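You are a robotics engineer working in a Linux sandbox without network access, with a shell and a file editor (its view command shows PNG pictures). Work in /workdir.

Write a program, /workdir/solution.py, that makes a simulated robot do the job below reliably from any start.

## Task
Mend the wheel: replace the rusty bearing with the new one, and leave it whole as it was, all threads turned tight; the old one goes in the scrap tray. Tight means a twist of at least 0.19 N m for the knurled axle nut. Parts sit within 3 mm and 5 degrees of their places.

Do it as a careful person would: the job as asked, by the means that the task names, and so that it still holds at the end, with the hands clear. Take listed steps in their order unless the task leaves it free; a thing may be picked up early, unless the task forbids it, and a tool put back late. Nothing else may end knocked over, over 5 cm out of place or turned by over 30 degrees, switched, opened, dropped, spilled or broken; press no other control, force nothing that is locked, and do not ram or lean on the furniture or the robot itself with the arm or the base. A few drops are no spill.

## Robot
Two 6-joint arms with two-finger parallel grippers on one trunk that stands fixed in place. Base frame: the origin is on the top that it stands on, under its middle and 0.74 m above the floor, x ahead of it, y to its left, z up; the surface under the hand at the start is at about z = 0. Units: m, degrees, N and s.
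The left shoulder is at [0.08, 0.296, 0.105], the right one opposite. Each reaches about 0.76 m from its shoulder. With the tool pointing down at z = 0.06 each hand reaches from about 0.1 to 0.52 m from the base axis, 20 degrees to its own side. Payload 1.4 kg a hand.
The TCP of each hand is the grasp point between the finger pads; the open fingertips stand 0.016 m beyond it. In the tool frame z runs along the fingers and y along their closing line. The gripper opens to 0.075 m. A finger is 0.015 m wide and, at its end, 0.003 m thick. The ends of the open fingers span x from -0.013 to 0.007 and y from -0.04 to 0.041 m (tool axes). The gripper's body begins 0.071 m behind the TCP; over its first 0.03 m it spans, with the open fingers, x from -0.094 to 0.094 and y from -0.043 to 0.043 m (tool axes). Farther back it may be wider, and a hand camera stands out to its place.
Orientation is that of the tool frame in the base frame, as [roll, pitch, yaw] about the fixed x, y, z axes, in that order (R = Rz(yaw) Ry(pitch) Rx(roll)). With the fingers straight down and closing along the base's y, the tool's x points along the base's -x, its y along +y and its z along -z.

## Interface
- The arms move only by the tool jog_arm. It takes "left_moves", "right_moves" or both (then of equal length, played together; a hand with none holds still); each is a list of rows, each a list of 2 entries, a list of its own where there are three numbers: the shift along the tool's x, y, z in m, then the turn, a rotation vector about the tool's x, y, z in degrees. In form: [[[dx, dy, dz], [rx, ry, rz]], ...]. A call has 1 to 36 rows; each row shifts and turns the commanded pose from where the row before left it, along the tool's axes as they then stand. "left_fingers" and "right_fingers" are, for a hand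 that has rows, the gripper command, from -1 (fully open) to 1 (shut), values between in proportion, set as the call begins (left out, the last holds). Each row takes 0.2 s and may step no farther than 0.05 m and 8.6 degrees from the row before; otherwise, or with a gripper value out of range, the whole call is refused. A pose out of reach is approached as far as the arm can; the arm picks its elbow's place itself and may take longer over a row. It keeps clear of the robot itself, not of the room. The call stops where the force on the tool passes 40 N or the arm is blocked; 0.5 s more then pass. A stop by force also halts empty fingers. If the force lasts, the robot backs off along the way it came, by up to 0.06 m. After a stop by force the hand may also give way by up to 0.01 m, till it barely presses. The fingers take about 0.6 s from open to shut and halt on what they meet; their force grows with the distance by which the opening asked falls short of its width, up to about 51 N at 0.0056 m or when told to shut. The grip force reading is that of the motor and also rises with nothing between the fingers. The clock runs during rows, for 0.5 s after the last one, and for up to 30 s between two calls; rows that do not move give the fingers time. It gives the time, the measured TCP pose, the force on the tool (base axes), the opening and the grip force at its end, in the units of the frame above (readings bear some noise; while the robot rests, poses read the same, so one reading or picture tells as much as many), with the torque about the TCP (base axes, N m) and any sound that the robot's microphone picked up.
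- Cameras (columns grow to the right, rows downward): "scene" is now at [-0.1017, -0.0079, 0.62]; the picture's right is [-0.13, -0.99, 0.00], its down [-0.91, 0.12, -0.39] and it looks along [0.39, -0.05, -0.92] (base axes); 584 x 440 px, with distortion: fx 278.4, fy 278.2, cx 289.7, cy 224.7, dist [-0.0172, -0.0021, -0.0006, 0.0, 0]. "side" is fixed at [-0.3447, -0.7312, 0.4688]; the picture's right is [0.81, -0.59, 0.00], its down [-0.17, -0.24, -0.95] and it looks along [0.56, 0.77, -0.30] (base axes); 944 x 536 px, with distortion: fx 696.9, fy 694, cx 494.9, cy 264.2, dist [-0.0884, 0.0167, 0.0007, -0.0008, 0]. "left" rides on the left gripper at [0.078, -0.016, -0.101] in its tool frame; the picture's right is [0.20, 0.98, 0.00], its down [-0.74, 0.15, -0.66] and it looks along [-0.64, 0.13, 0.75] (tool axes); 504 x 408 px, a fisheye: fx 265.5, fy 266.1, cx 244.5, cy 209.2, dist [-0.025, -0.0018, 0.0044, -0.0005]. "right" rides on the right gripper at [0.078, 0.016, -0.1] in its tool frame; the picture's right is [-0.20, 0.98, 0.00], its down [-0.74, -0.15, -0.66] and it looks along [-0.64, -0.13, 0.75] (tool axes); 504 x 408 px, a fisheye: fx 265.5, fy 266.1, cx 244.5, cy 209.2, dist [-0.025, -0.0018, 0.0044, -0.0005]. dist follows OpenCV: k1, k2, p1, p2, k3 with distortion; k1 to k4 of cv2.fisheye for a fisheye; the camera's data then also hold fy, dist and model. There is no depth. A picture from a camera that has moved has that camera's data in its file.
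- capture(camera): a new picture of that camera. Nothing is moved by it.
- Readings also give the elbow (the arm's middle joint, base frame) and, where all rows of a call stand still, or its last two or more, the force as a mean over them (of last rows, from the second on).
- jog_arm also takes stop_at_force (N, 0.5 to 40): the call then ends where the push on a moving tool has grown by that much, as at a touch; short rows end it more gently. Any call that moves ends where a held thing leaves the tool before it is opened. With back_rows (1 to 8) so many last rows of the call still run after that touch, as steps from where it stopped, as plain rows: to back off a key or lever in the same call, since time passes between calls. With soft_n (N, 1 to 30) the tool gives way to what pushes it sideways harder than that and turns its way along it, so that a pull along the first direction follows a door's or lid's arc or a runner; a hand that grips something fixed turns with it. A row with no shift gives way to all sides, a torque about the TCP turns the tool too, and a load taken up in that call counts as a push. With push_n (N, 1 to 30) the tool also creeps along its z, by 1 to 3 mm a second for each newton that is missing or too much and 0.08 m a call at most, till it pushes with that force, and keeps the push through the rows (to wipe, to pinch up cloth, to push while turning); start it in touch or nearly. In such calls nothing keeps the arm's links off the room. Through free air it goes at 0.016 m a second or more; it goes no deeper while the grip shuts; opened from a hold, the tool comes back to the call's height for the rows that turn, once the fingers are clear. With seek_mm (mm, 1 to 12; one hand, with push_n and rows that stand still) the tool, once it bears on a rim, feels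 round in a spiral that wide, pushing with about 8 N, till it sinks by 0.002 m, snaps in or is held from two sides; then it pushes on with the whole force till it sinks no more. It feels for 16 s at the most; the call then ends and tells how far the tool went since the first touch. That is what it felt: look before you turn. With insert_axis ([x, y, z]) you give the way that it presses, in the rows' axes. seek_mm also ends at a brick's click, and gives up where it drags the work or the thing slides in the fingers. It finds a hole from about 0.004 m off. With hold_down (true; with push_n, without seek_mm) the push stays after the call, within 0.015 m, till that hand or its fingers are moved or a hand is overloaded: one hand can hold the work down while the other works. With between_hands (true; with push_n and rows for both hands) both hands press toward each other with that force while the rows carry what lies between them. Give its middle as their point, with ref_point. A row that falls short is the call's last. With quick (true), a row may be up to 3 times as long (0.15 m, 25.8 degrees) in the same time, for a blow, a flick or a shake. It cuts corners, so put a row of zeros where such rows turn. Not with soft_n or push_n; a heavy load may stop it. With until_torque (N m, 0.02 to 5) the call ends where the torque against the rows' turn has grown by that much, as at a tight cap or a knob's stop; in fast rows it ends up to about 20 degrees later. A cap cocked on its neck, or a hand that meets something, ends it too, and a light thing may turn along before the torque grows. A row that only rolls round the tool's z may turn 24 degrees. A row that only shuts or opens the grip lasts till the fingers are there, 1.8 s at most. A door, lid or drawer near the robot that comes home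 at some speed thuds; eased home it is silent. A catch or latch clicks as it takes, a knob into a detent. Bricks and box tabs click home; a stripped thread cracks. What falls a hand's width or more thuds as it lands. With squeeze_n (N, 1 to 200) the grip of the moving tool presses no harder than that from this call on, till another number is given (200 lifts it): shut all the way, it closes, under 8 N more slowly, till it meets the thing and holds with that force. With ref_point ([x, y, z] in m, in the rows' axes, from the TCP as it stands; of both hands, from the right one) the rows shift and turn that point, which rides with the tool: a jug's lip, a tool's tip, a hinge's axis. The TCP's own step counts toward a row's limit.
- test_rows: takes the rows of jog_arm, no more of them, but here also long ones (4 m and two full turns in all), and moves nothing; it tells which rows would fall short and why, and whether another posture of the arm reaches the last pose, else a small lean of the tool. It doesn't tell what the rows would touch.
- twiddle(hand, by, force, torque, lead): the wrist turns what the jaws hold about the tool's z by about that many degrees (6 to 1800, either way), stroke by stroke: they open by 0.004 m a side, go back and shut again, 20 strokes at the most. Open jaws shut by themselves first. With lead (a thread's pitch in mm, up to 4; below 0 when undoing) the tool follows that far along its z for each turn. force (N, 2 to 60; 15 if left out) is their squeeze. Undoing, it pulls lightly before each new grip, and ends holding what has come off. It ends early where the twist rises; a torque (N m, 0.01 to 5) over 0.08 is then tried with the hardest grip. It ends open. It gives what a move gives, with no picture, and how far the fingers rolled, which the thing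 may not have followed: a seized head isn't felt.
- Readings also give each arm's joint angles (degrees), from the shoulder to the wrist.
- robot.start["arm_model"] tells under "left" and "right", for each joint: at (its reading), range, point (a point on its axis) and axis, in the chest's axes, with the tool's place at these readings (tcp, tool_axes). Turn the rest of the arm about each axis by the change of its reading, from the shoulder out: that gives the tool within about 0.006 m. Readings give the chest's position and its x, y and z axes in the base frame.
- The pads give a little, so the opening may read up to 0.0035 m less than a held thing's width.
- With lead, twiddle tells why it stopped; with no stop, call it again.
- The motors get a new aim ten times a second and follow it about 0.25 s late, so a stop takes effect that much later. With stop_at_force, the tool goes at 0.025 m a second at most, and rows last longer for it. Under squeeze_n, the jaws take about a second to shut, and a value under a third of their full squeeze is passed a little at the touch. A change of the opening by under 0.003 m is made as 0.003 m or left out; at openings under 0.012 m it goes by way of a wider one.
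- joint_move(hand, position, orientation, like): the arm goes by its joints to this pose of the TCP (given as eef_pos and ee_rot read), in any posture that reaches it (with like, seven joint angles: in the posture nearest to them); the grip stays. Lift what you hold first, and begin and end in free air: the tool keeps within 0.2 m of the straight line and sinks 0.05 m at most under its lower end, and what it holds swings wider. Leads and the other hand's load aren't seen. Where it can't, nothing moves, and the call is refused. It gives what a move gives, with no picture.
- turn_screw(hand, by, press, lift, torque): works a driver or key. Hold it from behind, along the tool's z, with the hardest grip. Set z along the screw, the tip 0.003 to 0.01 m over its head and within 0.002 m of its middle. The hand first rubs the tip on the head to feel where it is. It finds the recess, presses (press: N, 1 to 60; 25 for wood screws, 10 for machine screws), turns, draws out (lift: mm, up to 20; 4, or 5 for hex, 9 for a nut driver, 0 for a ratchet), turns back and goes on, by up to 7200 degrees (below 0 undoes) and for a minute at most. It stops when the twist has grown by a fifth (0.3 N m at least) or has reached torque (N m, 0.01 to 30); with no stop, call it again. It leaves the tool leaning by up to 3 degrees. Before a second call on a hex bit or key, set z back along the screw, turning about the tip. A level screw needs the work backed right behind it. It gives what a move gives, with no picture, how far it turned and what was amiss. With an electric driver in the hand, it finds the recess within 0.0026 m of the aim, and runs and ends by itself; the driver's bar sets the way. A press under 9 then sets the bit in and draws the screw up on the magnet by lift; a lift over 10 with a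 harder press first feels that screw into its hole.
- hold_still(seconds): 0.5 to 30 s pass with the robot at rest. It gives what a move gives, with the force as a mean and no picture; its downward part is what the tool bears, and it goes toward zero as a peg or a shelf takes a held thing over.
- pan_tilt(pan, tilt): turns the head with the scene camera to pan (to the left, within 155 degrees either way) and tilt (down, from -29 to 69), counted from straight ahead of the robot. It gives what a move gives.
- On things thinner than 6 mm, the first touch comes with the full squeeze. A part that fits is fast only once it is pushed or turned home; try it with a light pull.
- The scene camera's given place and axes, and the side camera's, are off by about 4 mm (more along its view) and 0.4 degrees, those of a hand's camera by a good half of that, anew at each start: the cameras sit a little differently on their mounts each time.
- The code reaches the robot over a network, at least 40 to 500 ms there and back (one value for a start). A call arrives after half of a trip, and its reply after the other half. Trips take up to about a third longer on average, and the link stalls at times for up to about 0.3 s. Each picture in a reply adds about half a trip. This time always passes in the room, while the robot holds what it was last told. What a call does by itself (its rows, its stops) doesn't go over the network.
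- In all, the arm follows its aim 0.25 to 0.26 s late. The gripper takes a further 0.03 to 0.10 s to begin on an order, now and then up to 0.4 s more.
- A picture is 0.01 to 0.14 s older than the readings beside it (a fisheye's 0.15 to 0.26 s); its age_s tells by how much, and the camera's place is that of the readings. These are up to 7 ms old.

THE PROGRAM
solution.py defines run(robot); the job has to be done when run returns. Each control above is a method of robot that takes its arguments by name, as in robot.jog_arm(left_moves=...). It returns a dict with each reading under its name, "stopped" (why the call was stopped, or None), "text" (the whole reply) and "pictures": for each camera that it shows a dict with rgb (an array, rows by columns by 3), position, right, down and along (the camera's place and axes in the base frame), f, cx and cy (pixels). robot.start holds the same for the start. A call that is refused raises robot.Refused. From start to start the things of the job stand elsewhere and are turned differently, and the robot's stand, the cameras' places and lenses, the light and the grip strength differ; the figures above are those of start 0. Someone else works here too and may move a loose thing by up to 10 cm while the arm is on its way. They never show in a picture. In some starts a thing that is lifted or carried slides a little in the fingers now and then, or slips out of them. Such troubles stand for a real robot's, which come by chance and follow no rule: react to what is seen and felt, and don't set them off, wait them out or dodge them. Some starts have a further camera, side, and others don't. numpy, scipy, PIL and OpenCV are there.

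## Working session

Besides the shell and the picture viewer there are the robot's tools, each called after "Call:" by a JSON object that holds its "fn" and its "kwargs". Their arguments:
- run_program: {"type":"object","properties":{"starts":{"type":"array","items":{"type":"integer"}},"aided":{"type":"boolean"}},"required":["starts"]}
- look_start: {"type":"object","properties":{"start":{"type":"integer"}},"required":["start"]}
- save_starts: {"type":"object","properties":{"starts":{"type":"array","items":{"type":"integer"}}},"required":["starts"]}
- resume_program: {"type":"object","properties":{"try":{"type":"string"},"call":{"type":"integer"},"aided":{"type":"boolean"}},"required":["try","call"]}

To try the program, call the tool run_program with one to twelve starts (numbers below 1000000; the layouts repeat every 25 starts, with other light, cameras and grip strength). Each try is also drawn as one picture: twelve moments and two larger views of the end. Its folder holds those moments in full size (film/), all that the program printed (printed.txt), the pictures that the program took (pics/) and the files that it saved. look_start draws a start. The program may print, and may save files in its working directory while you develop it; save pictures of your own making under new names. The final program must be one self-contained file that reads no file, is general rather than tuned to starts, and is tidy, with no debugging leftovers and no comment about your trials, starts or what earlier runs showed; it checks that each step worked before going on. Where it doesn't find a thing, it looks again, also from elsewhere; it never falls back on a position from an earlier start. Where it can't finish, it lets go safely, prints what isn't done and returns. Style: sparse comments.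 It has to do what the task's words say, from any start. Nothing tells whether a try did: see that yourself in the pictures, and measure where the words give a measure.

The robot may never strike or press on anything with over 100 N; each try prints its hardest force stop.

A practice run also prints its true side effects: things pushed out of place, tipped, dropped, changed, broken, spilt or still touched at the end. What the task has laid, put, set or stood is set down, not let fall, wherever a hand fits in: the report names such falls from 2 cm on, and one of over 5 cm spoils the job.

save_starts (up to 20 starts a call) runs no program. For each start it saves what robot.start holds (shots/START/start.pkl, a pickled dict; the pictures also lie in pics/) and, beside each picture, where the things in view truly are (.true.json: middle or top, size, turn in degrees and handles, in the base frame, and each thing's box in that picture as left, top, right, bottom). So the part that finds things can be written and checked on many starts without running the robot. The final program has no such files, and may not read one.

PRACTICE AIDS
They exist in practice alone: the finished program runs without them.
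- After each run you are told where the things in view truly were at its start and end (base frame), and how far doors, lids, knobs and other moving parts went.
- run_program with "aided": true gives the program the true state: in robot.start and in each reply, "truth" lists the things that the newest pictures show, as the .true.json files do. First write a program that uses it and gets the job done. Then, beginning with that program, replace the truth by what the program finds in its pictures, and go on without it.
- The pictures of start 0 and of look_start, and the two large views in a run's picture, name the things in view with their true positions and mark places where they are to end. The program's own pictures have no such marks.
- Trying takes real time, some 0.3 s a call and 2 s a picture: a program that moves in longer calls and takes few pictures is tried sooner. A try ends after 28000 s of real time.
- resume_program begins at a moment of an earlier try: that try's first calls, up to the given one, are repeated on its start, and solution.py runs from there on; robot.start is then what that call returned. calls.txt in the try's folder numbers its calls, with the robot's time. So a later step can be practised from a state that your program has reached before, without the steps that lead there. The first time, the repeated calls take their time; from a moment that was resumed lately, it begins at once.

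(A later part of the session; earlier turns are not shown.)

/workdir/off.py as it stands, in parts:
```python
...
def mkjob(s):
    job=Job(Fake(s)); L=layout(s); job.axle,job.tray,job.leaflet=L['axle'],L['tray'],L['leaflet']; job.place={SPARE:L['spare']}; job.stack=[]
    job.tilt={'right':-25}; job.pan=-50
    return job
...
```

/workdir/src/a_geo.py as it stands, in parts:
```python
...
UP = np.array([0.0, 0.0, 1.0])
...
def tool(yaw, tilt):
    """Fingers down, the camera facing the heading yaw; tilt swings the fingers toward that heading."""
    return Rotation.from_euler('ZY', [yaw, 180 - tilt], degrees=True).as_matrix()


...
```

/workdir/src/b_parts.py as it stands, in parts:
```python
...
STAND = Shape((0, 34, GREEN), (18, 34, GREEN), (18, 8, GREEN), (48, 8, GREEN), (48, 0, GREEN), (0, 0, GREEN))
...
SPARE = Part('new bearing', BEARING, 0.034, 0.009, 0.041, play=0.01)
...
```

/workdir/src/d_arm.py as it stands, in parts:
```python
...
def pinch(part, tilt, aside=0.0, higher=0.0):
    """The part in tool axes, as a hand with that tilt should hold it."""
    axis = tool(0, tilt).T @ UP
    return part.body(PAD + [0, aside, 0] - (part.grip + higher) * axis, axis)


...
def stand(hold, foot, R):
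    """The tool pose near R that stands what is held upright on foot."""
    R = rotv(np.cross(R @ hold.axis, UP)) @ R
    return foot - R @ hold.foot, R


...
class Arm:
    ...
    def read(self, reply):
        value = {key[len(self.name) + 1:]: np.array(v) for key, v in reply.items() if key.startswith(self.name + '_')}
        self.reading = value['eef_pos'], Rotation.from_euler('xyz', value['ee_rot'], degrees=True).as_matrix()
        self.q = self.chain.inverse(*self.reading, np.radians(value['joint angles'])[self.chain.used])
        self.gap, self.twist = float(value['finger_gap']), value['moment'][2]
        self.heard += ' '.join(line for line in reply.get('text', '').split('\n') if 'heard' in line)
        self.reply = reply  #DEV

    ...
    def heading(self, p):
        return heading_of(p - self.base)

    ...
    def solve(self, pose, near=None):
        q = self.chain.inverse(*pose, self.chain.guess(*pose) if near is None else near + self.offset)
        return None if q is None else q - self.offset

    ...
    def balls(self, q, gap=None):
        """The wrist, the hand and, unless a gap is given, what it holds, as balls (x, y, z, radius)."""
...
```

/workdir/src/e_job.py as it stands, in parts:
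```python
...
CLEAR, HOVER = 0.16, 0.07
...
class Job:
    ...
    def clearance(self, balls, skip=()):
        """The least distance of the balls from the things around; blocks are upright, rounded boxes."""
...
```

Call:
{"fn": "run_program", "kwargs": {"starts": [18,29,13,2,4,6], "aided": true}}

```text
start 18: the program ran to its end; ended at 632 s after 800 calls; force stops 0; side effects: none; picture: runs/033_start18/film.png
truly, at the start (base frame, m): bearing middle [0.004, -0.213, 0.008], turned 171.0 degrees; sack truck wheel middle [0.165, 0.0, 0.071], turned -90.0 degrees; bearing middle [0.165, 0.0, 0.1], turned -90.0 degrees; spacer collar middle [0.165, 0.0, 0.113], turned -90.0 degrees; knurled axle nut middle [0.165, 0.0, 0.127], turned -90.0 degrees; hub cap middle [0.165, 0.0, 0.144], turned -90.0 degrees; scrap tray inside top [0.26, -0.27, 0.004], turned -90.0 degrees; scrap tray middle [0.26, -0.27, 0.018], turned -90.0 degrees; leaflet middle [0.367, 0.088, 0.133], turned -91.0 degrees; bolt keep middle [0.315, 0.7, 0.012], turned -86.0 degrees; deadbolt middle [0.665, -0.06, 0.01], turned -11.0 degrees; door key middle [0.429, 0.785, 0.042], turned -90.0 degrees
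truly, at the end (base frame, m): bearing middle [0.004, -0.213, 0.008], turned 171.0 degrees; sack truck wheel middle [0.191, 0.634, 0.031], turned 55.0 degrees; bearing middle [0.219, 0.478, 0.008], turned 32.0 degrees; spacer collar middle [0.335, 0.483, 0.005], turned 17.0 degrees; knurled axle nut middle [0.271, 0.413, 0.008], turned -29.0 degrees; hub cap middle [0.347, 0.397, 0.009], turned 1.0 degrees; rusty bearing middle [0.258, -0.268, 0.012], turned -34.0 degrees; scrap tray inside top [0.26, -0.27, 0.004], turned -90.0 degrees; scrap tray middle [0.26, -0.27, 0.018], turned -90.0 degrees; bolt keep middle [0.317, 0.702, 0.012], turned -87.0 degrees; leaflet middle [0.367, 0.088, 0.133], turned -91.0 degrees; door key middle [0.429, 0.785, 0.042], turned -90.0 degrees; lock cover middle [0.305, 0.84, 0.007], turned -90.0 degrees
truly, parts that move: way bar (green end pushed in: it drives in; red: o slides from -5 (shut) to 5 (open) mm: 5 at the start, 5 to 5 on the way, 5 at the end; electric cross screwdriver shaft turns from 0 (shut) to 360 (open) degrees: -0 at the start, -0 to -0 on the way, -0 at the end
 new bearing
new bearing: the left hand cannot get to the new bearing
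new bearing: the right hand cannot get to the new bearing
new bearing: the left hand cannot get to the new bearing
new bearing: the right hand cannot get to the new bearing
new bearing: the left hand cannot get to the new bearing
Stopped: the new bearing could not be put in its place. Not done: fitting the new bearing, making ro

start 29: the program ran to its end; ended at 1177 s after 632 calls; force stops 0; side effects: none; picture: runs/033_start29/film.png
truly, at the start (base frame, m): bearing middle [0.198, -0.062, 0.008], turned 34.0 degrees; sack truck wheel middle [0.165, 0.05, 0.071], turned -90.0 degrees; bearing middle [0.165, 0.05, 0.1], turned -90.0 degrees; spacer collar middle [0.165, 0.05, 0.113], turned -90.0 degrees; knurled axle nut middle [0.165, 0.05, 0.127], turned -90.0 degrees; hub cap middle [0.165, 0.05, 0.144], turned -90.0 degrees; scrap tray inside top [0.26, -0.22, 0.004], turned -90.0 degrees; scrap tray middle [0.26, -0.22, 0.018], turned -90.0 degrees; leaflet middle [0.443, 0.101, 0.133], turned -77.0 degrees; deadbolt middle [0.665, -0.01, 0.01], turned -11.0 degrees
truly, at the end (base frame, m): bearing middle [0.165, 0.05, 0.042], turned 0.0 degrees; sack truck wheel middle [0.166, 0.049, 0.071], turned -90.0 degrees; bearing middle [0.165, 0.05, 0.1], turned -90.0 degrees; spacer collar middle [0.165, 0.05, 0.113], turned -91.0 degrees; knurled axle nut middle [0.165, 0.05, 0.127], turned -76.0 degrees; hub cap middle [0.165, 0.05, 0.144], turned -90.0 degrees; rusty bearing middle [0.251, -0.221, 0.012], turned -41.0 degrees; scrap tray inside top [0.26, -0.22, 0.004], turned -90.0 degrees; scrap tray middle [0.26, -0.22, 0.018], turned -90.0 degrees; bolt keep middle [0.315, 0.75, 0.012], turned -86.0 degrees
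truly, parts that move: way bar (green end pushed in: it drives in; red: o slides from -5 (shut) to 5 (open) mm: 5 at the start, 5 to 5 on the way, 5 at the end; electric cross screwdriver shaft turns from 0 (shut) to 360 (open) degrees: -0 at the start, -0 to -0 on the way, -0 at the end
The wheel is mended.

start 13: the program ran to its end; ended at 1123 s after 864 calls; force stops 0; side effects: none; picture: runs/033_start13/film.png
truly, at the start (base frame, m): bearing middle [0.028, -0.146, 0.008], turned -109.0 degrees; sack truck wheel middle [0.165, -0.05, 0.071], turned -90.0 degrees; bearing middle [0.165, -0.05, 0.1], turned -90.0 degrees; spacer collar middle [0.165, -0.05, 0.113], turned -90.0 degrees; knurled axle nut middle [0.165, -0.05, 0.127], turned -90.0 degrees; hub cap middle [0.165, -0.05, 0.144], turned -90.0 degrees; scrap tray inside top [0.26, -0.32, 0.004], turned -90.0 degrees; scrap tray middle [0.26, -0.32, 0.018], turned -90.0 degrees; leaflet middle [0.437, 0.033, 0.133], turned -109.0 degrees; deadbolt middle [0.665, -0.11, 0.01], turned -11.0 degrees; bolt keep middle [0.315, 0.65, 0.012], turned -86.0 degrees; way bar (green end pushed in: it drives in; red: o middle [0.514, 0.713, 0.108], slid to 0.005 (shut -0.005, open 0.005); electric cross screwdriver middle [0.519, 0.713, 0.159], turned -90.0 degrees; electric cross screwdriver shaft middle [0.52, 0.713, 0.055], turned to -0.0 degrees (shut 0.0, open 360.0); door key middle [0.429, 0.735, 0.042], turned -90.0 degrees
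truly, at the end (base frame, m): bearing middle [0.165, -0.05, 0.042], turned 28.0 degrees; sack truck wheel middle [0.165, -0.05, 0.071], turned -89.0 degrees; bearing middle [0.165, -0.05, 0.1], turned -89.0 degrees; spacer collar middle [0.165, -0.05, 0.113], turned -90.0 degrees; knurled axle nut middle [0.165, -0.05, 0.127], turned -84.0 degrees; hub cap middle [0.165, -0.05, 0.144], turned -87.0 degrees; rusty bearing middle [0.261, -0.325, 0.012], turned -30.0 degrees; scrap tray inside top [0.26, -0.32, 0.004], turned -90.0 degrees; scrap tray middle [0.26, -0.32, 0.018], turned -90.0 degrees; bolt keep middle [0.315, 0.65, 0.012], turned -86.0 degrees; leaflet middle [0.437, 0.033, 0.133], turned -109.0 degrees; lock cover middle [0.305, 0.79, 0.007], turned -90.0 degrees; electric cross screwdriver middle [0.519, 0.713, 0.159], turned -90.0 degrees; way bar (green end pushed in: it drives in; red: o middle [0.514, 0.713, 0.108], slid to 0.005 (shut -0.005, open 0.005); square spindle middle [0.425, 0.78, 0.033], turned -90.0 degrees
truly, parts that move: way bar (green end pushed in: it drives in; red: o slides from -5 (shut) to 5 (open) mm: 5 at the start, 5 to 5 on the way, 5 at the end; electric cross screwdriver shaft turns from 0 (shut) to 360 (open) degrees: -0 at the start, -0 to -0 on the way, -0 at the end
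wheel: the wheel slipped out
The wheel is mended.

start 2: the program ran to its end; ended at 1010 s after 620 calls; force stops 0; side effects: none; picture: runs/033_start2/film.png
truly, at the start (base frame, m): bearing middle [0.111, -0.098, 0.008], turned -143.0 degrees; sack truck wheel middle [0.165, 0.05, 0.071], turned -90.0 degrees; bearing middle [0.165, 0.05, 0.1], turned -90.0 degrees; spacer collar middle [0.165, 0.05, 0.113], turned -90.0 degrees; knurled axle nut middle [0.165, 0.05, 0.127], turned -90.0 degrees; hub cap middle [0.165, 0.05, 0.144], turned -90.0 degrees; scrap tray inside top [0.26, -0.22, 0.004], turned -90.0 degrees; scrap tray middle [0.26, -0.22, 0.018], turned -90.0 degrees; leaflet middle [0.466, 0.005, 0.133], turned -87.0 degrees; deadbolt middle [0.665, -0.01, 0.01], turned -11.0 degrees
truly, at the end (base frame, m): bearing middle [0.165, 0.05, 0.042], turned 154.0 degrees; sack truck wheel middle [0.165, 0.049, 0.071], turned -85.0 degrees; bearing middle [0.165, 0.05, 0.1], turned -85.0 degrees; spacer collar middle [0.165, 0.05, 0.113], turned -91.0 degrees; knurled axle nut middle [0.165, 0.05, 0.127], turned -94.0 degrees; hub cap middle [0.165, 0.05, 0.144], turned -90.0 degrees; rusty bearing middle [0.259, -0.223, 0.012], turned -48.0 degrees; scrap tray inside top [0.26, -0.22, 0.004], turned -90.0 degrees; scrap tray middle [0.26, -0.22, 0.018], turned -90.0 degrees; bolt keep middle [0.315, 0.75, 0.012], turned -86.0 degrees; leaflet middle [0.466, 0.005, 0.133], turned -87.0 degrees
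truly, parts that move: way bar (green end pushed in: it drives in; red: o slides from -5 (shut) to 5 (open) mm: 5 at the start, 5 to 5 on the way, 5 at the end; electric cross screwdriver shaft turns from 0 (shut) to 360 (open) degrees: -0 at the start, -0 to -0 on the way, -0 at the end
rusty bearing: the rusty bearing slipped out
The wheel is mended.

start 4: the program ran to its end; ended at 1023 s after 633 calls; force stops 0; side effects: none; picture: runs/033_start4/film.png
truly, at the start (base frame, m): bearing middle [0.198, -0.062, 0.008], turned 34.0 degrees; sack truck wheel middle [0.165, 0.05, 0.071], turned -90.0 degrees; bearing middle [0.165, 0.05, 0.1], turned -90.0 degrees; spacer collar middle [0.165, 0.05, 0.113], turned -90.0 degrees; knurled axle nut middle [0.165, 0.05, 0.127], turned -90.0 degrees; hub cap middle [0.165, 0.05, 0.144], turned -90.0 degrees; scrap tray inside top [0.26, -0.22, 0.004], turned -90.0 degrees; scrap tray middle [0.26, -0.22, 0.018], turned -90.0 degrees; leaflet middle [0.443, 0.101, 0.133], turned -77.0 degrees; deadbolt middle [0.665, -0.01, 0.01], turned -11.0 degrees
truly, at the end (base frame, m): bearing middle [0.165, 0.05, 0.042], turned 169.0 degrees; sack truck wheel middle [0.166, 0.05, 0.071], turned -89.0 degrees; bearing middle [0.165, 0.05, 0.1], turned -90.0 degrees; spacer collar middle [0.165, 0.05, 0.113], turned -91.0 degrees; knurled axle nut middle [0.165, 0.05, 0.127], turned -68.0 degrees; hub cap middle [0.165, 0.05, 0.144], turned -90.0 degrees; rusty bearing middle [0.253, -0.221, 0.012], turned -42.0 degrees; scrap tray inside top [0.26, -0.22, 0.004], turned -90.0 degrees; scrap tray middle [0.26, -0.22, 0.018], turned -90.0 degrees; bolt keep middle [0.315, 0.75, 0.012],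 turned -86.0 degrees
truly, parts that move: way bar (green end pushed in: it drives in; red: o slides from -5 (shut) to 5 (open) mm: 5 at the start, 5 to 5 on the way, 5 at the end; electric cross screwdriver shaft turns from 0 (shut) to 360 (open) degrees: -0 at the start, -0 to -0 on the way, -0 at the end
The wheel is mended.

start 6: the program ran to its end; ended at 997 s after 599 calls; force stops 0; side effects: none; picture: runs/033_start6/film.png
truly, at the start (base frame, m): bearing middle [0.245, -0.038, 0.008], turned -126.0 degrees; sack truck wheel middle [0.165, 0.05, 0.071], turned -90.0 degrees; bearing middle [0.165, 0.05, 0.1], turned -90.0 degrees; spacer collar middle [0.165, 0.05, 0.113], turned -90.0 degrees; knurled axle nut middle [0.165, 0.05, 0.127], turned -90.0 degrees; hub cap middle [0.165, 0.05, 0.144], turned -90.0 degrees; scrap tray inside top [0.26, -0.22, 0.004], turned -90.0 degrees; scrap tray middle [0.26, -0.22, 0.018], turned -90.0 degrees; leaflet middle [0.459, 0.046, 0.133], turned -94.0 degrees; deadbolt middle [0.665, -0.01, 0.01], turned -11.0 degrees
truly, at the end (base frame, m): bearing middle [0.165, 0.05, 0.042], turned -128.0 degrees; sack truck wheel middle [0.165, 0.05, 0.071], turned -87.0 degrees; bearing middle [0.165, 0.05, 0.1], turned -80.0 degrees; spacer collar middle [0.165, 0.05, 0.113], turned -90.0 degrees; knurled axle nut middle [0.165, 0.05, 0.127], turned 153.0 degrees; hub cap middle [0.165, 0.05, 0.144], turned -89.0 degrees; rusty bearing middle [0.261, -0.218, 0.012], turned -125.0 degrees; scrap tray inside top [0.261, -0.218, 0.004], turned -90.0 degrees; scrap tray middle [0.261, -0.218, 0.018], turned -90.0 degrees; leaflet middle [0.459, 0.046, 0.133], turned -94.0 degrees
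truly, parts that move: way bar (green end pushed in: it drives in; red: o slides from -5 (shut) to 5 (open) mm: 5 at the start, 5 to 5 on the way, 5 at the end; electric cross screwdriver shaft turns from 0 (shut) to 360 (open) degrees: -0 at the start, -0 to -0 on the way, -0 at the end
The wheel is mended.
```

```bash
cd /workdir && grep -n "step 12" -A60 runs/033_start18/log.txt | cut -c1-170 | head -90; echo; grep -n "step 17" -A200 runs/033_start6/log.txt | grep -v "route\|settle" | cut -c1-150 | head -70
```

```text
185: 445 === step 12 fitting the new bearing call 281 real 692
186- 448 route right [ 235.8 -214.6  219.2] vias 0 room 42
187- 451   try tilt -35 yaw 30 aside 0 room 23 passing 26 grade 0
188- 451   try tilt -35 yaw 40 aside 0 room 22 passing 19 grade 0
189- 451   try tilt -25 yaw -70 aside 0 room 12 passing 7 grade 0
190- 451   try tilt -25 yaw -70 aside 0 room 12 passing 7 grade 0
191- 451   try tilt -25 yaw 70 aside 0 room 12 passing 7 grade 0
192- 451   try tilt -25 yaw 70 aside 0 room 12 passing 7 grade 0
193- 451   try tilt -35 yaw 50 aside 0 room 17 passing 13 grade 0
194- 451   try tilt -31 yaw 60 aside 0 room 15 passing 9 grade 0
195- 451   try tilt -31 yaw 50 aside 0 room 15 passing 14 grade 0
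196- 451   try tilt -31 yaw 40 aside 0 room 14 passing 19 grade 0
197- 451   try tilt -31 yaw 30 aside 0 room 14 passing 26 grade 0
198- 451   try tilt -31 yaw -0 aside 0 room 13 passing 46 grade 0
199- 451   try tilt -31 yaw 20 aside 0 room 14 passing 32 grade 0
200- 451   try tilt -31 yaw 10 aside 0 room 13 passing 39 grade 0
201- 451   try tilt -31 yaw -70 aside 0 room 13 passing 7 grade 0
202- 451   try tilt -31 yaw 70 aside 0 room 13 passing 7 grade 0
203- 451   try tilt -25 yaw -60 aside 0 room 9 passing 9 grade 0
204- 451   try tilt -25 yaw -60 aside 0 room 9 passing 9 grade 0
205- 451   try tilt -25 yaw 60 aside 0 room 9 passing 9 grade 0
206- 451   try tilt -25 yaw 60 aside 0 room 9 passing 9 grade 0
207- 451   try tilt -35 yaw 60 aside 0 room 15 passing 9 grade 0
208- 451   try tilt -31 yaw 40 aside 8 room 20 passing 22 grade 0
209- 451   try tilt -25 yaw 60 aside 8 room 15 passing 14 grade 0
210- 451   try tilt -35 yaw -70 aside 0 room 13 passing 7 grade 0
211- 451   try tilt -35 yaw 70 aside 0 room 13 passing 7 grade 0
212- 451   try tilt -31 yaw 50 aside 8 room 18 passing 18 grade 0
213- 451   try tilt -31 yaw 30 aside 8 room 18 passing 27 grade 0
214- 451   try tilt -25 yaw 50 aside 0 room 6 passing 14 grade 0
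215- 451   try tilt -25 yaw 50 aside 0 room 6 passing 14 grade 0
216- 451   try tilt -31 yaw 20 aside 8 room 17 passing 32 grade 0
217- 451   try tilt -19 yaw -70 aside 0 room 8 passing 4 grade 0
218- 451   try tilt -19 yaw 70 aside 0 room 8 passing 4 grade 0
219- 451   try tilt -25 yaw 50 aside 8 room 13 passing 18 grade 0
220- 451   try tilt -25 yaw -70 aside -8 room 13 passing 13 grade 0
221- 451   try tilt -25 yaw 70 aside 8 room 13 passing 13 grade 0
222- 451   try tilt -31 yaw -80 aside 0 room 8 passing 2 grade 0
223- 451   try tilt -31 yaw 80 aside 0 room 8 passing 2 grade 0
224- 451   try tilt -31 yaw 60 aside 8 room 15 passing 15 grade 0
225- 451   try tilt -31 yaw 10 aside 8 room 15 passing 38 grade 0
226- 451   try tilt -35 yaw -80 aside 0 room 10 passing 4 grade 0
227- 451   try tilt -35 yaw 80 aside 0 room 10 passing 4 grade 0
228- 451   try tilt -25 yaw 40 aside 0 room 3 passing 19 grade 0
229- 451   try tilt -25 yaw 40 aside 0 room 3 passing 19 grade 0
230- 451   try tilt -25 yaw -80 aside 0 room 4 passing -1 grade 0
231- 451   try tilt -25 yaw -80 aside 0 room 4 passing -1 grade 0
232- 451   try tilt -25 yaw 80 aside 0 room 4 passing -1 grade 0
233- 451   try tilt -25 yaw 80 aside 0 room 4 passing -1 grade 0
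234- 451   try tilt -31 yaw -70 aside -8 room 14 passing 14 grade 0
235- 451   try tilt -31 yaw 70 aside 8 room 14 passing 14 grade 0
236- 451   try tilt -31 yaw -0 aside -8 room 14 passing 43 grade 0
237- 451   try tilt -19 yaw 60 aside 8 room 13 passing 16 grade 0
238- 451   try tilt -19 yaw -60 aside 0 room 5 passing 10 grade 0
239- 451   try tilt -19 yaw 60 aside 0 room 5 passing 10 grade 0
240- 451   try tilt -25 yaw 40 aside 8 room 9 passing 22 grade 0
241- 451   try tilt -19 yaw -60 aside -8 room 11 passing 16 grade 0
242- 451   try tilt -31 yaw 10 aside -8 room 12 passing 41 grade 0
243- 451   try tilt -15 yaw -70 aside 0 room 4 passing 0 grade 0
244- 451   try tilt -15 yaw 70 aside 0 room 4 passing 0 grade 0
245- 451   try tilt -31 yaw 20 aside -8 room 11 passing 33 grade 0

256: 663 === step 17 fitting the nut call 434 real 1073
258- 669   try tilt 13 yaw 0 aside 0 room 63 passing 53 grade 7
259- 669   chose tilt 13 yaw 0 aside 0 room 63 passing 53 grade 7
260- 673   fit nut q=0.96 [ 2.5 -5.6 -5.5] [-0.6  0.5] pic 137
261- 675   fit nut q=0.88 [-1.1  0.2  0.5] [-1.2 -0.6] pic 138
263- 679   grip nut gap 38.2 49.9 TRUE [375 397   0] t0 y-89
264- 682   fit hold q=1.00 [ 0.2  0.9 -0.4] [-0.3  0.5] pic 140
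267- 687   fit hold q=0.53 [ 0.3 -0.7 -0.7] [-0.8 -0.6] pic 141
268- 689   fit axle q=0.62 [1.3 0.3 0. ] [ 0.3 -0.5] pic 142
271- 694   feed 136 [  0.3  -0.2 136.3] TRUE [165  50 136] t1 y-177
272- 695   feed 135 [  0.3  -0.1 135.5] TRUE [166  50 135] t1 y-177
273- 702   on thread [ -0.5  -1.6 130.1] TRUE [162  49 128] t3 y-87
274- 710   pull 0.7 twist 0.05 TRUE [165  50 127] t0 y93
275- 718   grip nut gap 38.1 50.2 TRUE [165  50 127] t0 y93
276- 728   turned -180 twist 0.10 [  2.1   5.2 126.5]
277- 735   grip nut gap 38.2 49.7 TRUE [165  50 127] t0 y-86
278- 743   turned -180 twist 0.12 [  1.7   5.  125.8]
279- 751   grip nut gap 38.2 50.0 TRUE [165  50 126] t0 y94
280- 762   turned -180 twist 0.09 [  1.5   5.  125.2]
281- 769   grip nut gap 38.2 50.2 TRUE [165  50 125] t0 y-86
282- 778   turned -180 twist 0.08 [  0.9   4.9 124.5]
283- 785   grip nut gap 38.2 50.2 TRUE [165  50 124] t0 y94
284- 795   turned -181 twist 0.06 [  0.8   4.7 123.8]
285- 802   grip nut gap 38.2 50.0 TRUE [165  50 124] t0 y-86
286- 810   turned -180 twist 0.15 [  1.9   5.3 122.6]
287- 818   grip nut gap 38.2 49.4 TRUE [165  50 123] t0 y94
288- 827   turned -180 twist 0.05 [  1.7   4.8 121.9]
289- 835   grip nut gap 38.2 49.4 TRUE [165  50 122] t0 y-86
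290- 845   turned -180 twist 0.07 [  1.6   4.9 121.3]
291- 852   grip nut gap 38.2 50.0 TRUE [165  50 121] t0 y94
292- 862   turned -181 twist 0.06 [  1.3   4.7 120.6]
293- 870   grip nut gap 38.2 49.9 TRUE [165  50 121] t0 y-86
294- 879   turned -180 twist 0.13 [  1.3   5.1 119.6]
295- 886   grip nut gap 38.2 49.5 TRUE [165  50 120] t0 y93
296- 898   turned -180 twist 0.02 [  1.3   4.8 119.1]
297- 905   grip nut gap 38.2 49.8 TRUE [165  50 119] t0 y-87
298- 911   !! stopped in row 18 (left hand): the torque grew by the amount asked; the commanded pose is now the measured one gap 38.2
299- 911   turned -113 twist -0.40 [ -2.   4. 119.]
300- 917   grip nut gap 38.9 50.0 TRUE [165  50 119] t0 y161
301- 918   tighten 18.8 twist -0.22 
302- 919   tighten 18.7 twist -0.02 
303- 921   tighten 18.6 twist 0.21 
304- 923   tighten 18.1 twist 0.41 
305- 925   tighten 16.8 twist 0.41 
306- 926   tighten 15.0 twist 0.47 
307- 928   tighten 13.4 twist 0.49 
308- 930   tighten 11.8 twist 0.44 
309- 932   tighten 10.8 twist 0.45 
310- 934   tighten 8.7 twist 0.46 
311- 936   tighten 7.6 twist 0.54 TRUE [165  50 119] t0 y152
312- 938   tighten 5.4 twist 0.44 
313- 939   tighten 3.0 twist 0.27 
314- 941   tighten 1.3 twist 0.28 
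315- 943   tighten 0.9 twist 0.42 
316- 945   tighten -0.1 twist 0.61 TRUE [165  50 119] t0 y152
317- 950   fit base q=1.00 [-0.5 -0.3 -0.5] [0.1 0.7] pic 162
318- 950   on axle nut q=0.98 [ -0.2   0.3 119.6] seat 119.0 lean 0.7
319- 952 === step 18 fitting the cap call 566 real 1516
321- 958   try tilt 13 yaw 0 aside 0 room 56 passing 53 grade 7
322- 958   chose tilt 13 yaw 0 aside 0 room 56 passing 53 grade 7
323- 962   fit cap q=1.00 [ 4.5 -6.6 -0.2] [-0.2  0.1] pic 163
324- 964   fit cap q=1.00 [-1.2  0.8  1.2] [0.9 0.1] pic 164
326- 968   grip cap gap 28.6 49.8 TRUE [294 368   0] t0 y-2
327- 971   fit hold q=0.99 [-0.5  1.1  1.4] [-0.9  0.3] pic 166
330- 976   fit hold q=0.90 [ 0.3 -0.8 -0.3] [-0.7 -0.8] pic 167
331- 978   fit axle q=0.74 [-0.6 -0.4  0.1] [0.2 0.5] pic 168
333- 982   feed 137 [  0.3  -0.5 136.9] TRUE [165  50 139] t1 y-89
334- 984   feed 136 [ -0.4  -0.5 136.7] TRUE [165  50 138] t1 y-89
335- 985   !! heard: snap gap 28.6
336- 985   press 12 heard: snap TRUE [165  50 135] t1 y-89
```

View /workdir/runs/033_start18/film.png

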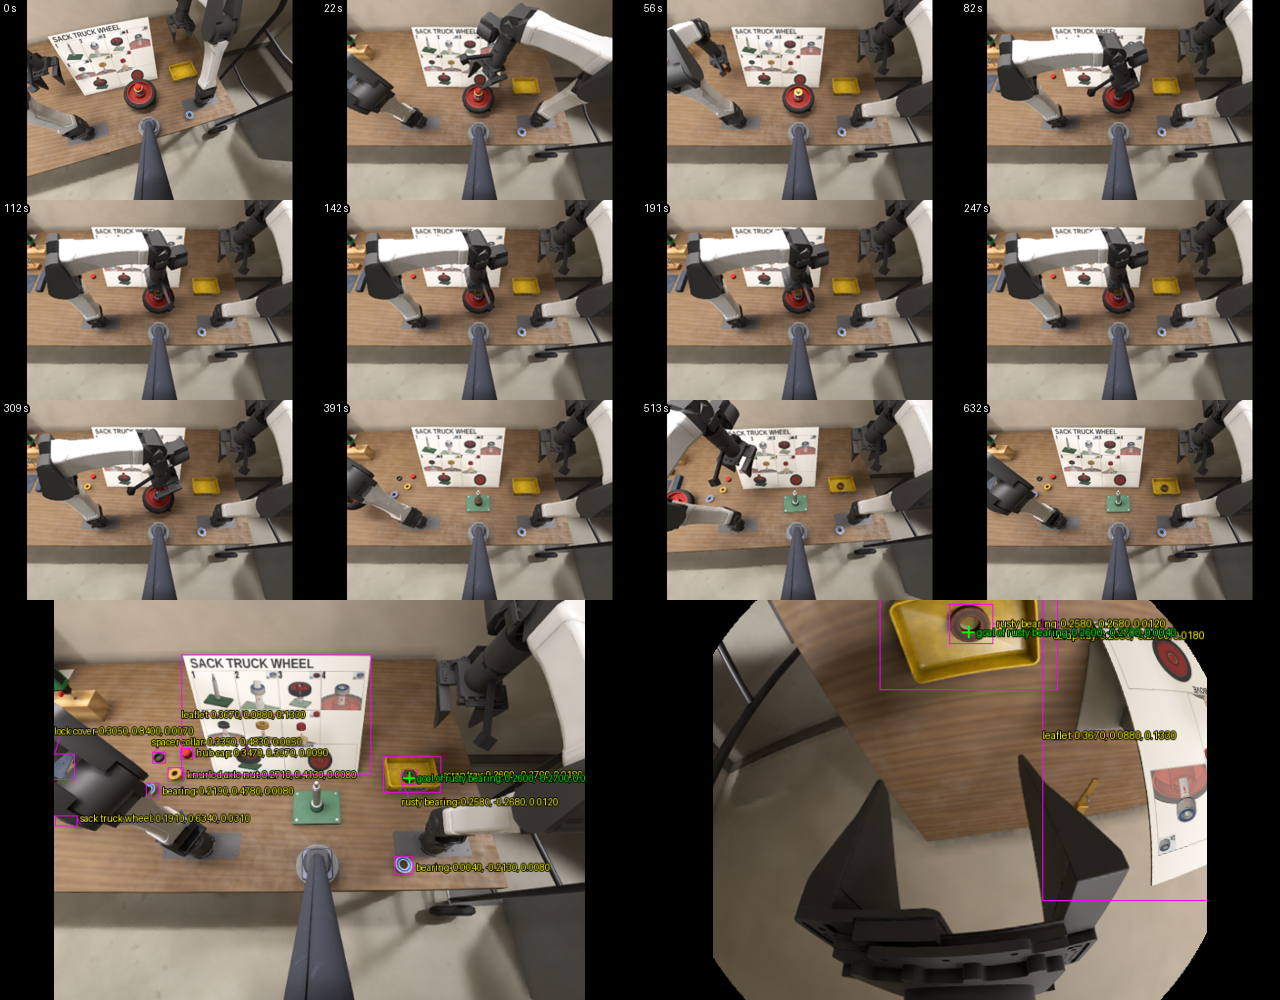

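```bash
cd /workdir && grep -n "route left\|cannot\|chose" runs/033_start18/log.txt | sed -n '/cannot/,$p' | head -12 | cut -c1-150; awk '/cannot get/{n++} n==1' runs/033_start18/log.txt | head -50 | cut -c1-120; cat off.py; cat exp_plan.py | head -40; cat runs/033_start18/calls.txt | sed -n '283,290p' | cut -c1-200
```

```text
268:new bearing: the right hand cannot get to the new bearing
270: 467 route left [217.  234.3 209.8] vias 0 room 78
293:new bearing: the left hand cannot get to the new bearing
294: 471 route left [149.1 468.  209.4] vias 0 room 79
377:new bearing: the right hand cannot get to the new bearing
379: 503 route left [217.  234.3 209.8] vias 0 room 78
402:new bearing: the left hand cannot get to the new bearing
403: 508 route left [149.1 468.  209.4] vias 0 room 78
486:new bearing: the right hand cannot get to the new bearing
488: 540 route left [217.  234.3 209.8] vias 0 room 78
511:new bearing: the left hand cannot get to the new bearing
512: 544 route left [149.1 468.  209.4] vias 0 room 78
new bearing: the right hand cannot get to the new bearing
 451 route right [ 275.5 -296.1  219.4] vias 0 room 83
 467 route left [217.  234.3 209.8] vias 0 room 78
 471   try tilt 35 yaw 40 aside 0 room 25 passing 18 grade 0
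 471   try tilt 35 yaw 50 aside 0 room 25 passing 11 grade 0
 471   try tilt 25 yaw 30 aside 0 room 3 passing 17 grade 0
 471   try tilt 35 yaw 60 aside 0 room 23 passing 5 grade 0
 471   try tilt 25 yaw 60 aside 0 room 5 passing 1 grade 0
 471   try tilt 45 yaw 40 aside 0 room 27 passing 16 grade 0
 471   try tilt 45 yaw 50 aside 0 room 39 passing 17 grade 0
 471   try tilt 45 yaw 60 aside 0 room 34 passing 10 grade 0
 471   try tilt 45 yaw 70 aside 0 room 28 passing 3 grade 0
 471   try tilt 35 yaw 30 aside 0 room 17 passing 19 grade 0
 471   try tilt 19 yaw -50 aside 8 room 3 passing -6 grade 0
 471   try tilt 35 yaw 70 aside 0 room 15 passing 1 grade 0
 471   try tilt 25 yaw 20 aside 0 room 5 passing 21 grade 0
 471   try tilt 25 yaw 50 aside 0 room 4 passing 4 grade 0
 471   try tilt 25 yaw 40 aside 0 room 3 passing 10 grade 0
 471   try tilt -35 yaw -110 aside 0 room 22 passing 8 grade 0
 471   try tilt -35 yaw -120 aside 0 room 23 passing 10 grade 0
 471   try tilt 45 yaw 30 aside 0 room 12 passing 10 grade 0
 471   try tilt 45 yaw -20 aside 0 room 10 passing -10 grade 0
 471   try tilt 35 yaw -10 aside 0 room 2 passing 7 grade 0
 471   try tilt 45 yaw -10 aside 0 room 4 passing -8 grade 0
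 471   try tilt 45 yaw -30 aside 0 room 2 passing -4 grade 0
import pickle,json,glob
src=''.join(open(f).read() for f in sorted(glob.glob('/workdir/src/[a-y]_*.py')))
exec(''.join(l for l in src.splitlines(True) if '#DEV' not in l))
np.set_printoptions(precision=1, suppress=True, linewidth=200)
def things(s):
    T={}
    for f in glob.glob(f'/workdir/shots/{s}/pics/*.true.json'):
        for t in json.load(open(f))['things']:
            if 'centre' in t: T[t['name']+('0' if t['name']=='bearing' and t['centre'][2]<0.05 else '')]=t
    return T
def layout(s):
    T=things(s); L=T['leaflet']
    return dict(axle=np.array(T['sack truck wheel']['centre'])*LEVEL, spare=np.array(T['bearing0']['centre'])*LEVEL,
                tray=(np.array(T['scrap tray']['centre'])*LEVEL,T['scrap tray']['yaw']), leaflet=(np.array(L['centre'])*LEVEL-0.0965*toward(L['yaw']+90),L['yaw']+90))
class Fake:
    Refused=KeyError
    def __init__(s,n): s.start=pickle.load(open(f'/workdir/shots/{n}/start.pkl','rb'))
    def test_rows(s,**k): return dict(text='')
def mkjob(s):
    job=Job(Fake(s)); L=layout(s); job.axle,job.tray,job.leaflet=L['axle'],L['tray'],L['leaflet']; job.place={SPARE:L['spare']}; job.stack=[]
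    job.tilt={'right':-25}; job.pan=-50
    return job
if __name__=='__main__':
    import sys
    for s in map(int,sys.argv[1:]):
        job=mkjob(s); arm=job.right; foot=job.place[SPARE]; print(s,foot*1000,job.tray)
        print('     '+''.join('%4d'%y for y in range(-130,131,10)))
        for opening in (0.067,0.057):
          for tilt in (-39,-31,-25,-19,-10,5,15):
            hold=pinch(SPARE,tilt); line='%4d '%tilt
            for yaw in range(-130,131,10):
                P=job.postures(arm,hold,foot,opening,HOVER,[SPARE],[yaw])
                line+='%4.0f'%(P[0][1]*1000) if P else '   -'
            print(line)

DRIVES=[]; DEV={'clock':0}; TRIES=[]
def log(*a):
    if 'try' in a[0]: TRIES.append(' '.join(a))
def note(*a): pass
LAY=__LAY__
def run(robot):
    import time
    job=Job(robot); arm=job.right
    arm.anchor(); p,R=arm.pose
    arm.move((p + 0.04 * unit(arm.base - p * LEVEL) + 0.02 * UP, R), opening=WIDEST)
    job.travel(arm,arm.perch(0)); job.travel(arm,arm.perch(25,0.19))
    which=int(round(robot.start['left_eef_pos'][1],2)==0.37)
    out=[]
    for n,L in LAY[which::2]:
        job.axle,job.tray,job.leaflet=np.array(L['axle']),(np.array(L['tray'][0]),L['tray'][1]),(np.array(L['leaflet'][0]),L['leaflet'][1])
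        job.place={SPARE:np.array(L['spare'])}; job.stack=[]; job.tilt={'right':-25}
        pan=round(float(np.degrees(np.arctan2(L['spare'][1],L['spare'][0]))))
        if pan!=job.pan: job.turn_head(pan)
        del TRIES[:]; t=time.process_time()
        try:
            hold,R,opening,room=job.approach(arm,SPARE); r='op %.0f tilt %.0f yaw %.0f room %.0f'%(opening*1000,tilt_of(hold),(np.degrees(np.arctan2(-R[0,1],R[1,1]))-arm.heading(L['spare'])+180)%360-180,room*1000)
        except Trouble as e: r='NONE'
        out.append('%s %s tries %d cpu %.1f %s | %s'%(n,np.round(L['spare'][:2],3),len(TRIES),time.process_time()-t,r,TRIES[-1][-20:]))
    open('log.txt','w').write('\n'.join(out)+'\n')
283 448.2 s pan_tilt
284 448.3 s test_rows
285 451.1 s jog_arm
286 452.7 s test_rows
287 452.8 s test_rows
288 452.9 s test_rows
289 453.0 s test_rows
290 453.1 s test_rows
```

```bash
cd /workdir && cat > t_18.py <<'E'
exec(open('off.py').read().split("if __name__")[0])
job=mkjob(18); job.pan=-6; foot=job.place[SPARE]
print(np.degrees(job.left.chain.low),np.degrees(job.left.chain.high))
for arm in (job.left,job.right):
  for what in ('slack','room','floor'):
    print(arm.name,what); print('     '+''.join('%4d'%y for y in range(-130,131,10)))
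    for tilt in range(-65,66,10):
        hold=pinch(SPARE,tilt); line='%4d '%tilt
        for yaw in range(-130,131,10):
            R=tool(arm.heading(foot)+yaw,tilt)
            js=[arm.solve(stand(hold,foot+z*UP,R)) for z in (0,HOVER)]
            sl=min(map(arm.chain.slack,js))
            if sl<-5: line+='   -'; continue
            hands=[arm.balls(q,0.061) for q in js]
            v={'slack':sl,'room':1000*min(job.clearance(b,[SPARE,STAND]) for b in hands),'floor':1000*(hands[0]@[0,0,1,-1.15]).min()}[what]
            line+='%4.0f'%v
        print(line)
        if what=='floor' and arm is job.right: break
E
python3 t_18.py
```

```text
[-148.  -88.    2.  -88.    2. -118.] [173. 118. 175.  88. 178. 118.]
left slack
     -130-120-110-100 -90 -80 -70 -60 -50 -40 -30 -20 -10   0  10  20  30  40  50  60  70  80  90 100 110 120 130
 -65    -   5  23   -   -   -   -   -   -   -   -   -   -   -   -   -   -   -   -   -   -   -   -   -  23   5   -
 -55    -   9  23   -   -   -   -   -   -   -   -   -   -   -   -   -   -   -   -   -   -   -   -   -  23   9   -
 -45   -4  10  19   -   -   -   -   -   -   -   -   -   -   -   -   -   -   -   -   -   -   -   -   -  19  10  -4
 -35   -3   9  14   -   -   -   -   -   -   -   -   -   -   -   -   -   -   -   -   -   -   -   -   -  14  10  -3
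 -25   -3   8   8   -   -   -   -   -   -   -   -   -   -   -   -   -   -   -   -   -   -   -   -   -   8   8  -3
 -15   -5   6  -2   -   -   -   -   -   -   -   -   -   -   -   -   -   -   -   -   -   -   -   -   -  -2   6  -5
  -5    -   -   -   -   -   -   -   -   -   -   -   -   -   -   -   -   -   -   -   -   -   -   -   -   -   -   -
   5    -   -   -   -   -   -   -   -   -   -   -   -   -   -   -   -   -   -   -   -   -   -   -   -   -   -   -
  15    -   -   -   -   -   -   -   -   -   -   -   -   -   -   -   -   -   -   -   -   -   -   -   -   -   -   -
  25    -   -   -   -   -   -   -   3  14  21  26  30  32  33  32  30  26  21  14   3   -   -   -   -   -   -   -
  35    -   -   -   -   -   -   3  20  31  39  45  50  52  53  52  50  45  39  30  19   3   -   -   -   -   -   -
  45    -   -   -   -   -   -  13  31  44  55  63  68  71  72  71  68  63  55  44  31  12   -   -   -   -   -   -
  55    -   -   -   -   -   -  19  36  42  49  57  63  61  60  61  63  57  49  42  36  19   -   -   -   -   -   -
  65    -   -   -   -   -   -  23  27  33  42  52  54  51  50  51  54  52  42  33  27  23   -   -   -   -   -   -
left room
     -130-120-110-100 -90 -80 -70 -60 -50 -40 -30 -20 -10   0  10  20  30  40  50  60  70  80  90 100 110 120 130
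 -65    -  35  30   -   -   -   -   -   -   -   -   -   -   -   -   -   -   -   -   -   -   -   -   - -23   6   -
 -55    -  35  29   -   -   -   -   -   -   -   -   -   -   -   -   -   -   -   -   -   -   -   -   -  -9   3   -
 -45   22  35  29   -   -   -   -   -   -   -   -   -   -   -   -   -   -   -   -   -   -   -   -   - -10  -1   9
 -35   26  26  25   -   -   -   -   -   -   -   -   -   -   -   -   -   -   -   -   -   -   -   -   - -10  -4   4
 -25    2   3   4   -   -   -   -   -   -   -   -   -   -   -   -   -   -   -   -   -   -   -   -   - -17 -11  -2
 -15  -22 -19 -14   -   -   -   -   -   -   -   -   -   -   -   -   -   -   -   -   -   -   -   -   - -24 -20 -15
  -5    -   -   -   -   -   -   -   -   -   -   -   -   -   -   -   -   -   -   -   -   -   -   -   -   -   -   -
   5    -   -   -   -   -   -   -   -   -   -   -   -   -   -   -   -   -   -   -   -   -   -   -   -   -   -   -
  15    -   -   -   -   -   -   -   -   -   -   -   -   -   -   -   -   -   -   -   -   -   -   -   -   -   -   -
  25    -   -   -   -   -   -   -  -3  -0  -6 -12 -15 -14  -7   2   8   7   6   7   8   -   -   -   -   -   -   -
  35    -   -   -   -   -   -  -9  -2  -3  -7  -7  -4   3  -4  -7   1  17  27  28  27  19   -   -   -   -   -   -
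  45    -   -   -   -   -   - -20  -5  -5  -2   3  11   2 -11 -14  -5  12  29  43  38  32   -   -   -   -   -   -
  55    -   -   -   -   -   -  -9  -6  -2   6  15  20  -0 -15 -27 -26 -17   0  23  37  32   -   -   -   -   -   -
  65    -   -   -   -   -   - -11  -4   6  13   4  16  -3 -28 -57 -55 -42 -25   4  37  32   -   -   -   -   -   -
left floor
     -130-120-110-100 -90 -80 -70 -60 -50 -40 -30 -20 -10   0  10  20  30  40  50  60  70  80  90 100 110 120 130
 -65    - -39 -39   -   -   -   -   -   -   -   -   -   -   -   -   -   -   -   -   -   -   -   -   - -39 -39   -
 -55    - -18 -18   -   -   -   -   -   -   -   -   -   -   -   -   -   -   -   -   -   -   -   -   - -18 -18   -
 -45    2   2   2   -   -   -   -   -   -   -   -   -   -   -   -   -   -   -   -   -   -   -   -   -   2   2   2
 -35    2   2   2   -   -   -   -   -   -   -   -   -   -   -   -   -   -   -   -   -   -   -   -   -   2   2   2
 -25    1   1   1   -   -   -   -   -   -   -   -   -   -   -   -   -   -   -   -   -   -   -   -   -   1   1   1
 -15    1   1   1   -   -   -   -   -   -   -   -   -   -   -   -   -   -   -   -   -   -   -   -   -   1   1   1
  -5    -   -   -   -   -   -   -   -   -   -   -   -   -   -   -   -   -   -   -   -   -   -   -   -   -   -   -
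   5    -   -   -   -   -   -   -   -   -   -   -   -   -   -   -   -   -   -   -   -   -   -   -   -   -   -   -
  15    -   -   -   -   -   -   -   -   -   -   -   -   -   -   -   -   -   -   -   -   -   -   -   -   -   -   -
  25    -   -   -   -   -   -   -  -1  -1  -1  -1  -1  -1  -1  -1  -1  -1  -1  -1  -1   -   -   -   -   -   -   -
  35    -   -   -   -   -   -  -1  -1  -1  -1  -1  -1  -1  -1  -1  -1  -1  -1  -1  -1  -1   -   -   -   -   -   -
  45    -   -   -   -   -   -  -1  -1  -1  -1  -1  -1  -1  -1  -1  -1  -1  -1  -1  -1  -1   -   -   -   -   -   -
  55    -   -   -   -   -   - -21 -21 -21 -21 -21 -21 -21 -21 -21 -21 -21 -21 -21 -21 -21   -   -   -   -   -   -
  65    -   -   -   -   -   - -46 -46 -46 -46 -46 -46 -46 -46 -46 -46 -46 -46 -46 -46 -46   -   -   -   -   -   -
right slack
     -130-120-110-100 -90 -80 -70 -60 -50 -40 -30 -20 -10   0  10  20  30  40  50  60  70  80  90 100 110 120 130
 -65   10   9   7   6   4   2  -0  -2  -4   -   -   -   -   -   -   -   -   -  -4  -2  -0  -2   -   -   -  -5   5
 -55    8   8   7   6   5   4   2   1  -1  -2  -3  -4  -4  -4  -4  -4  -3  -2  -1   1   2  -1   -   -   -   -   3
 -45    6   7   7   7   6   5   4   3   2   1   0  -0  -1  -1  -1  -0   0   1   2   3   4   1   -   -   -   -  -1
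 -35    4   6   7   7   7   7   6   6   5   4   4   3   3   3   3   3   4   4   5   6   6   4  -2   -   -   -   -
 -25    4   6   7   8   8   8   8   8   8   7   7   7   6   6   6   7   7   7   8   8   8   8   3  -3   -   -   -
 -15    5   6   8   9   9  10  10  10  10  10  10  10  10  10  10  10  10  10  10  10  10  10   9   6   3  -1  -4
  -5    5   6   8   9  10  10  11  12  12  12  13  13  13  13  13  13  13  12  12  12  11  10  10   9   8   6   5
   5    1   5   6   8   9  10  12  13  14  14  15  15  16  16  16  15  15  14  14  13  12  10   9   8   6   5   1
  15    -   -   3   5   7   8  10  12  14  15  16  17  18  18  18  17  16  15  14  12  10   8   7   5   3   -   -
  25    -   -   -  -2   2   4   7   9  12  14  16  16  15  15  15  16  16  14  12   9   7   4   2  -3   -   -   -
  35    -   -   -   -   -  -2   1   3   5   8  11  13   9   7   9  13  11   8   5   3   1  -2   -   -   -   -   -
  45    -   -   -   -   -   -   -   -   -   -   -   -   -   -   6  -0  -2  -3  -4   -   -   -   -   -   -   -   -
  55    -   -   -   -   -   -   -   -   -   -   -   -   -   -   -   -   -   -   -   -   -   -   -   -   -   -   -
  65    -   -   -   -   -   -   -   -   -   -   -   -   -   -   -   -   -   -   -   -   -   -   -   -   -   -   -
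right room
     -130-120-110-100 -90 -80 -70 -60 -50 -40 -30 -20 -10   0  10  20  30  40  50  60  70  80  90 100 110 120 130
 -65  -36 -26 -11   5   2 -27 -32 -10 -34   -   -   -   -   -   -   -   -   -  21  18  16  16   -   -   - -19 -29
 -55  -34 -19 -10   2  11 -11 -18  -4 -38 -72 -75 -58 -20  13  41  35  30  25  21  18  16  16   -   -   -   - -29
 -45  -25 -19 -11  -2   9   4   4 -11 -43 -62 -63 -52 -28   6  41  35  29  24  20  17  16  16   -   -   -   - -25
 -35  -21 -17 -11  -5   3  12  13 -15 -25 -50 -49 -29 -14   9  26  26  26  25  20  17  16  12   3   -   -   -   -
 -25  -24 -10 -10  -7  -1   6  15   9 -15 -33 -31 -22  -1   1   2   3   4   6   9  12  15   6  -1  -7   -   -   -
 -15  -27 -13  -5  -6  -4   0   7   6  -1 -10 -14 -19 -22 -23 -22 -19 -14  -8  -1   6   7   0  -4  -6  -5 -13 -27
  -5  -29 -15  -5  -2  -5  -4  -0   6  -5 -16 -27 -37 -44 -47 -44 -37 -27 -16  -5   6  -0  -4  -5  -2  -5 -15 -29
   5  -29 -19  -7  -0  -3  -7  -7  -4  -2 -17 -32 -47 -61 -68 -61 -47 -32 -17  -2  -4  -7  -7  -3  -0  -7 -19 -29
  15    -   - -10  -2   1  -6 -11 -12  -9 -12 -30 -48 -66 -82 -66 -48 -30 -12  -9 -12 -11  -6   1  -2 -10   -   -
  25    -   -   -  -5  -0  -3 -11 -18 -19 -14 -23 -41 -58 -66 -58 -41 -23 -14 -19 -18 -11  -3  -0  -5   -   -   -
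  35    -   -   -   -   -  -2 -10 -19 -26 -25 -29 -36 -54 -72 -54 -36 -29 -25 -26 -19 -10  -2   -   -   -   -   -
  45    -   -   -   -   -   -   -   -   -   -   -   -   -   - -60 -52 -41 -34 -29   -   -   -   -   -   -   -   -
  55    -   -   -   -   -   -   -   -   -   -   -   -   -   -   -   -   -   -   -   -   -   -   -   -   -   -   -
  65    -   -   -   -   -   -   -   -   -   -   -   -   -   -   -   -   -   -   -   -   -   -   -   -   -   -   -
right floor
     -130-120-110-100 -90 -80 -70 -60 -50 -40 -30 -20 -10   0  10  20  30  40  50  60  70  80  90 100 110 120 130
 -65  -65 -65 -65 -66 -66 -66 -67 -67 -67   -   -   -   -   -   -   -   -   - -67 -67 -67 -66   -   -   - -65 -65
```

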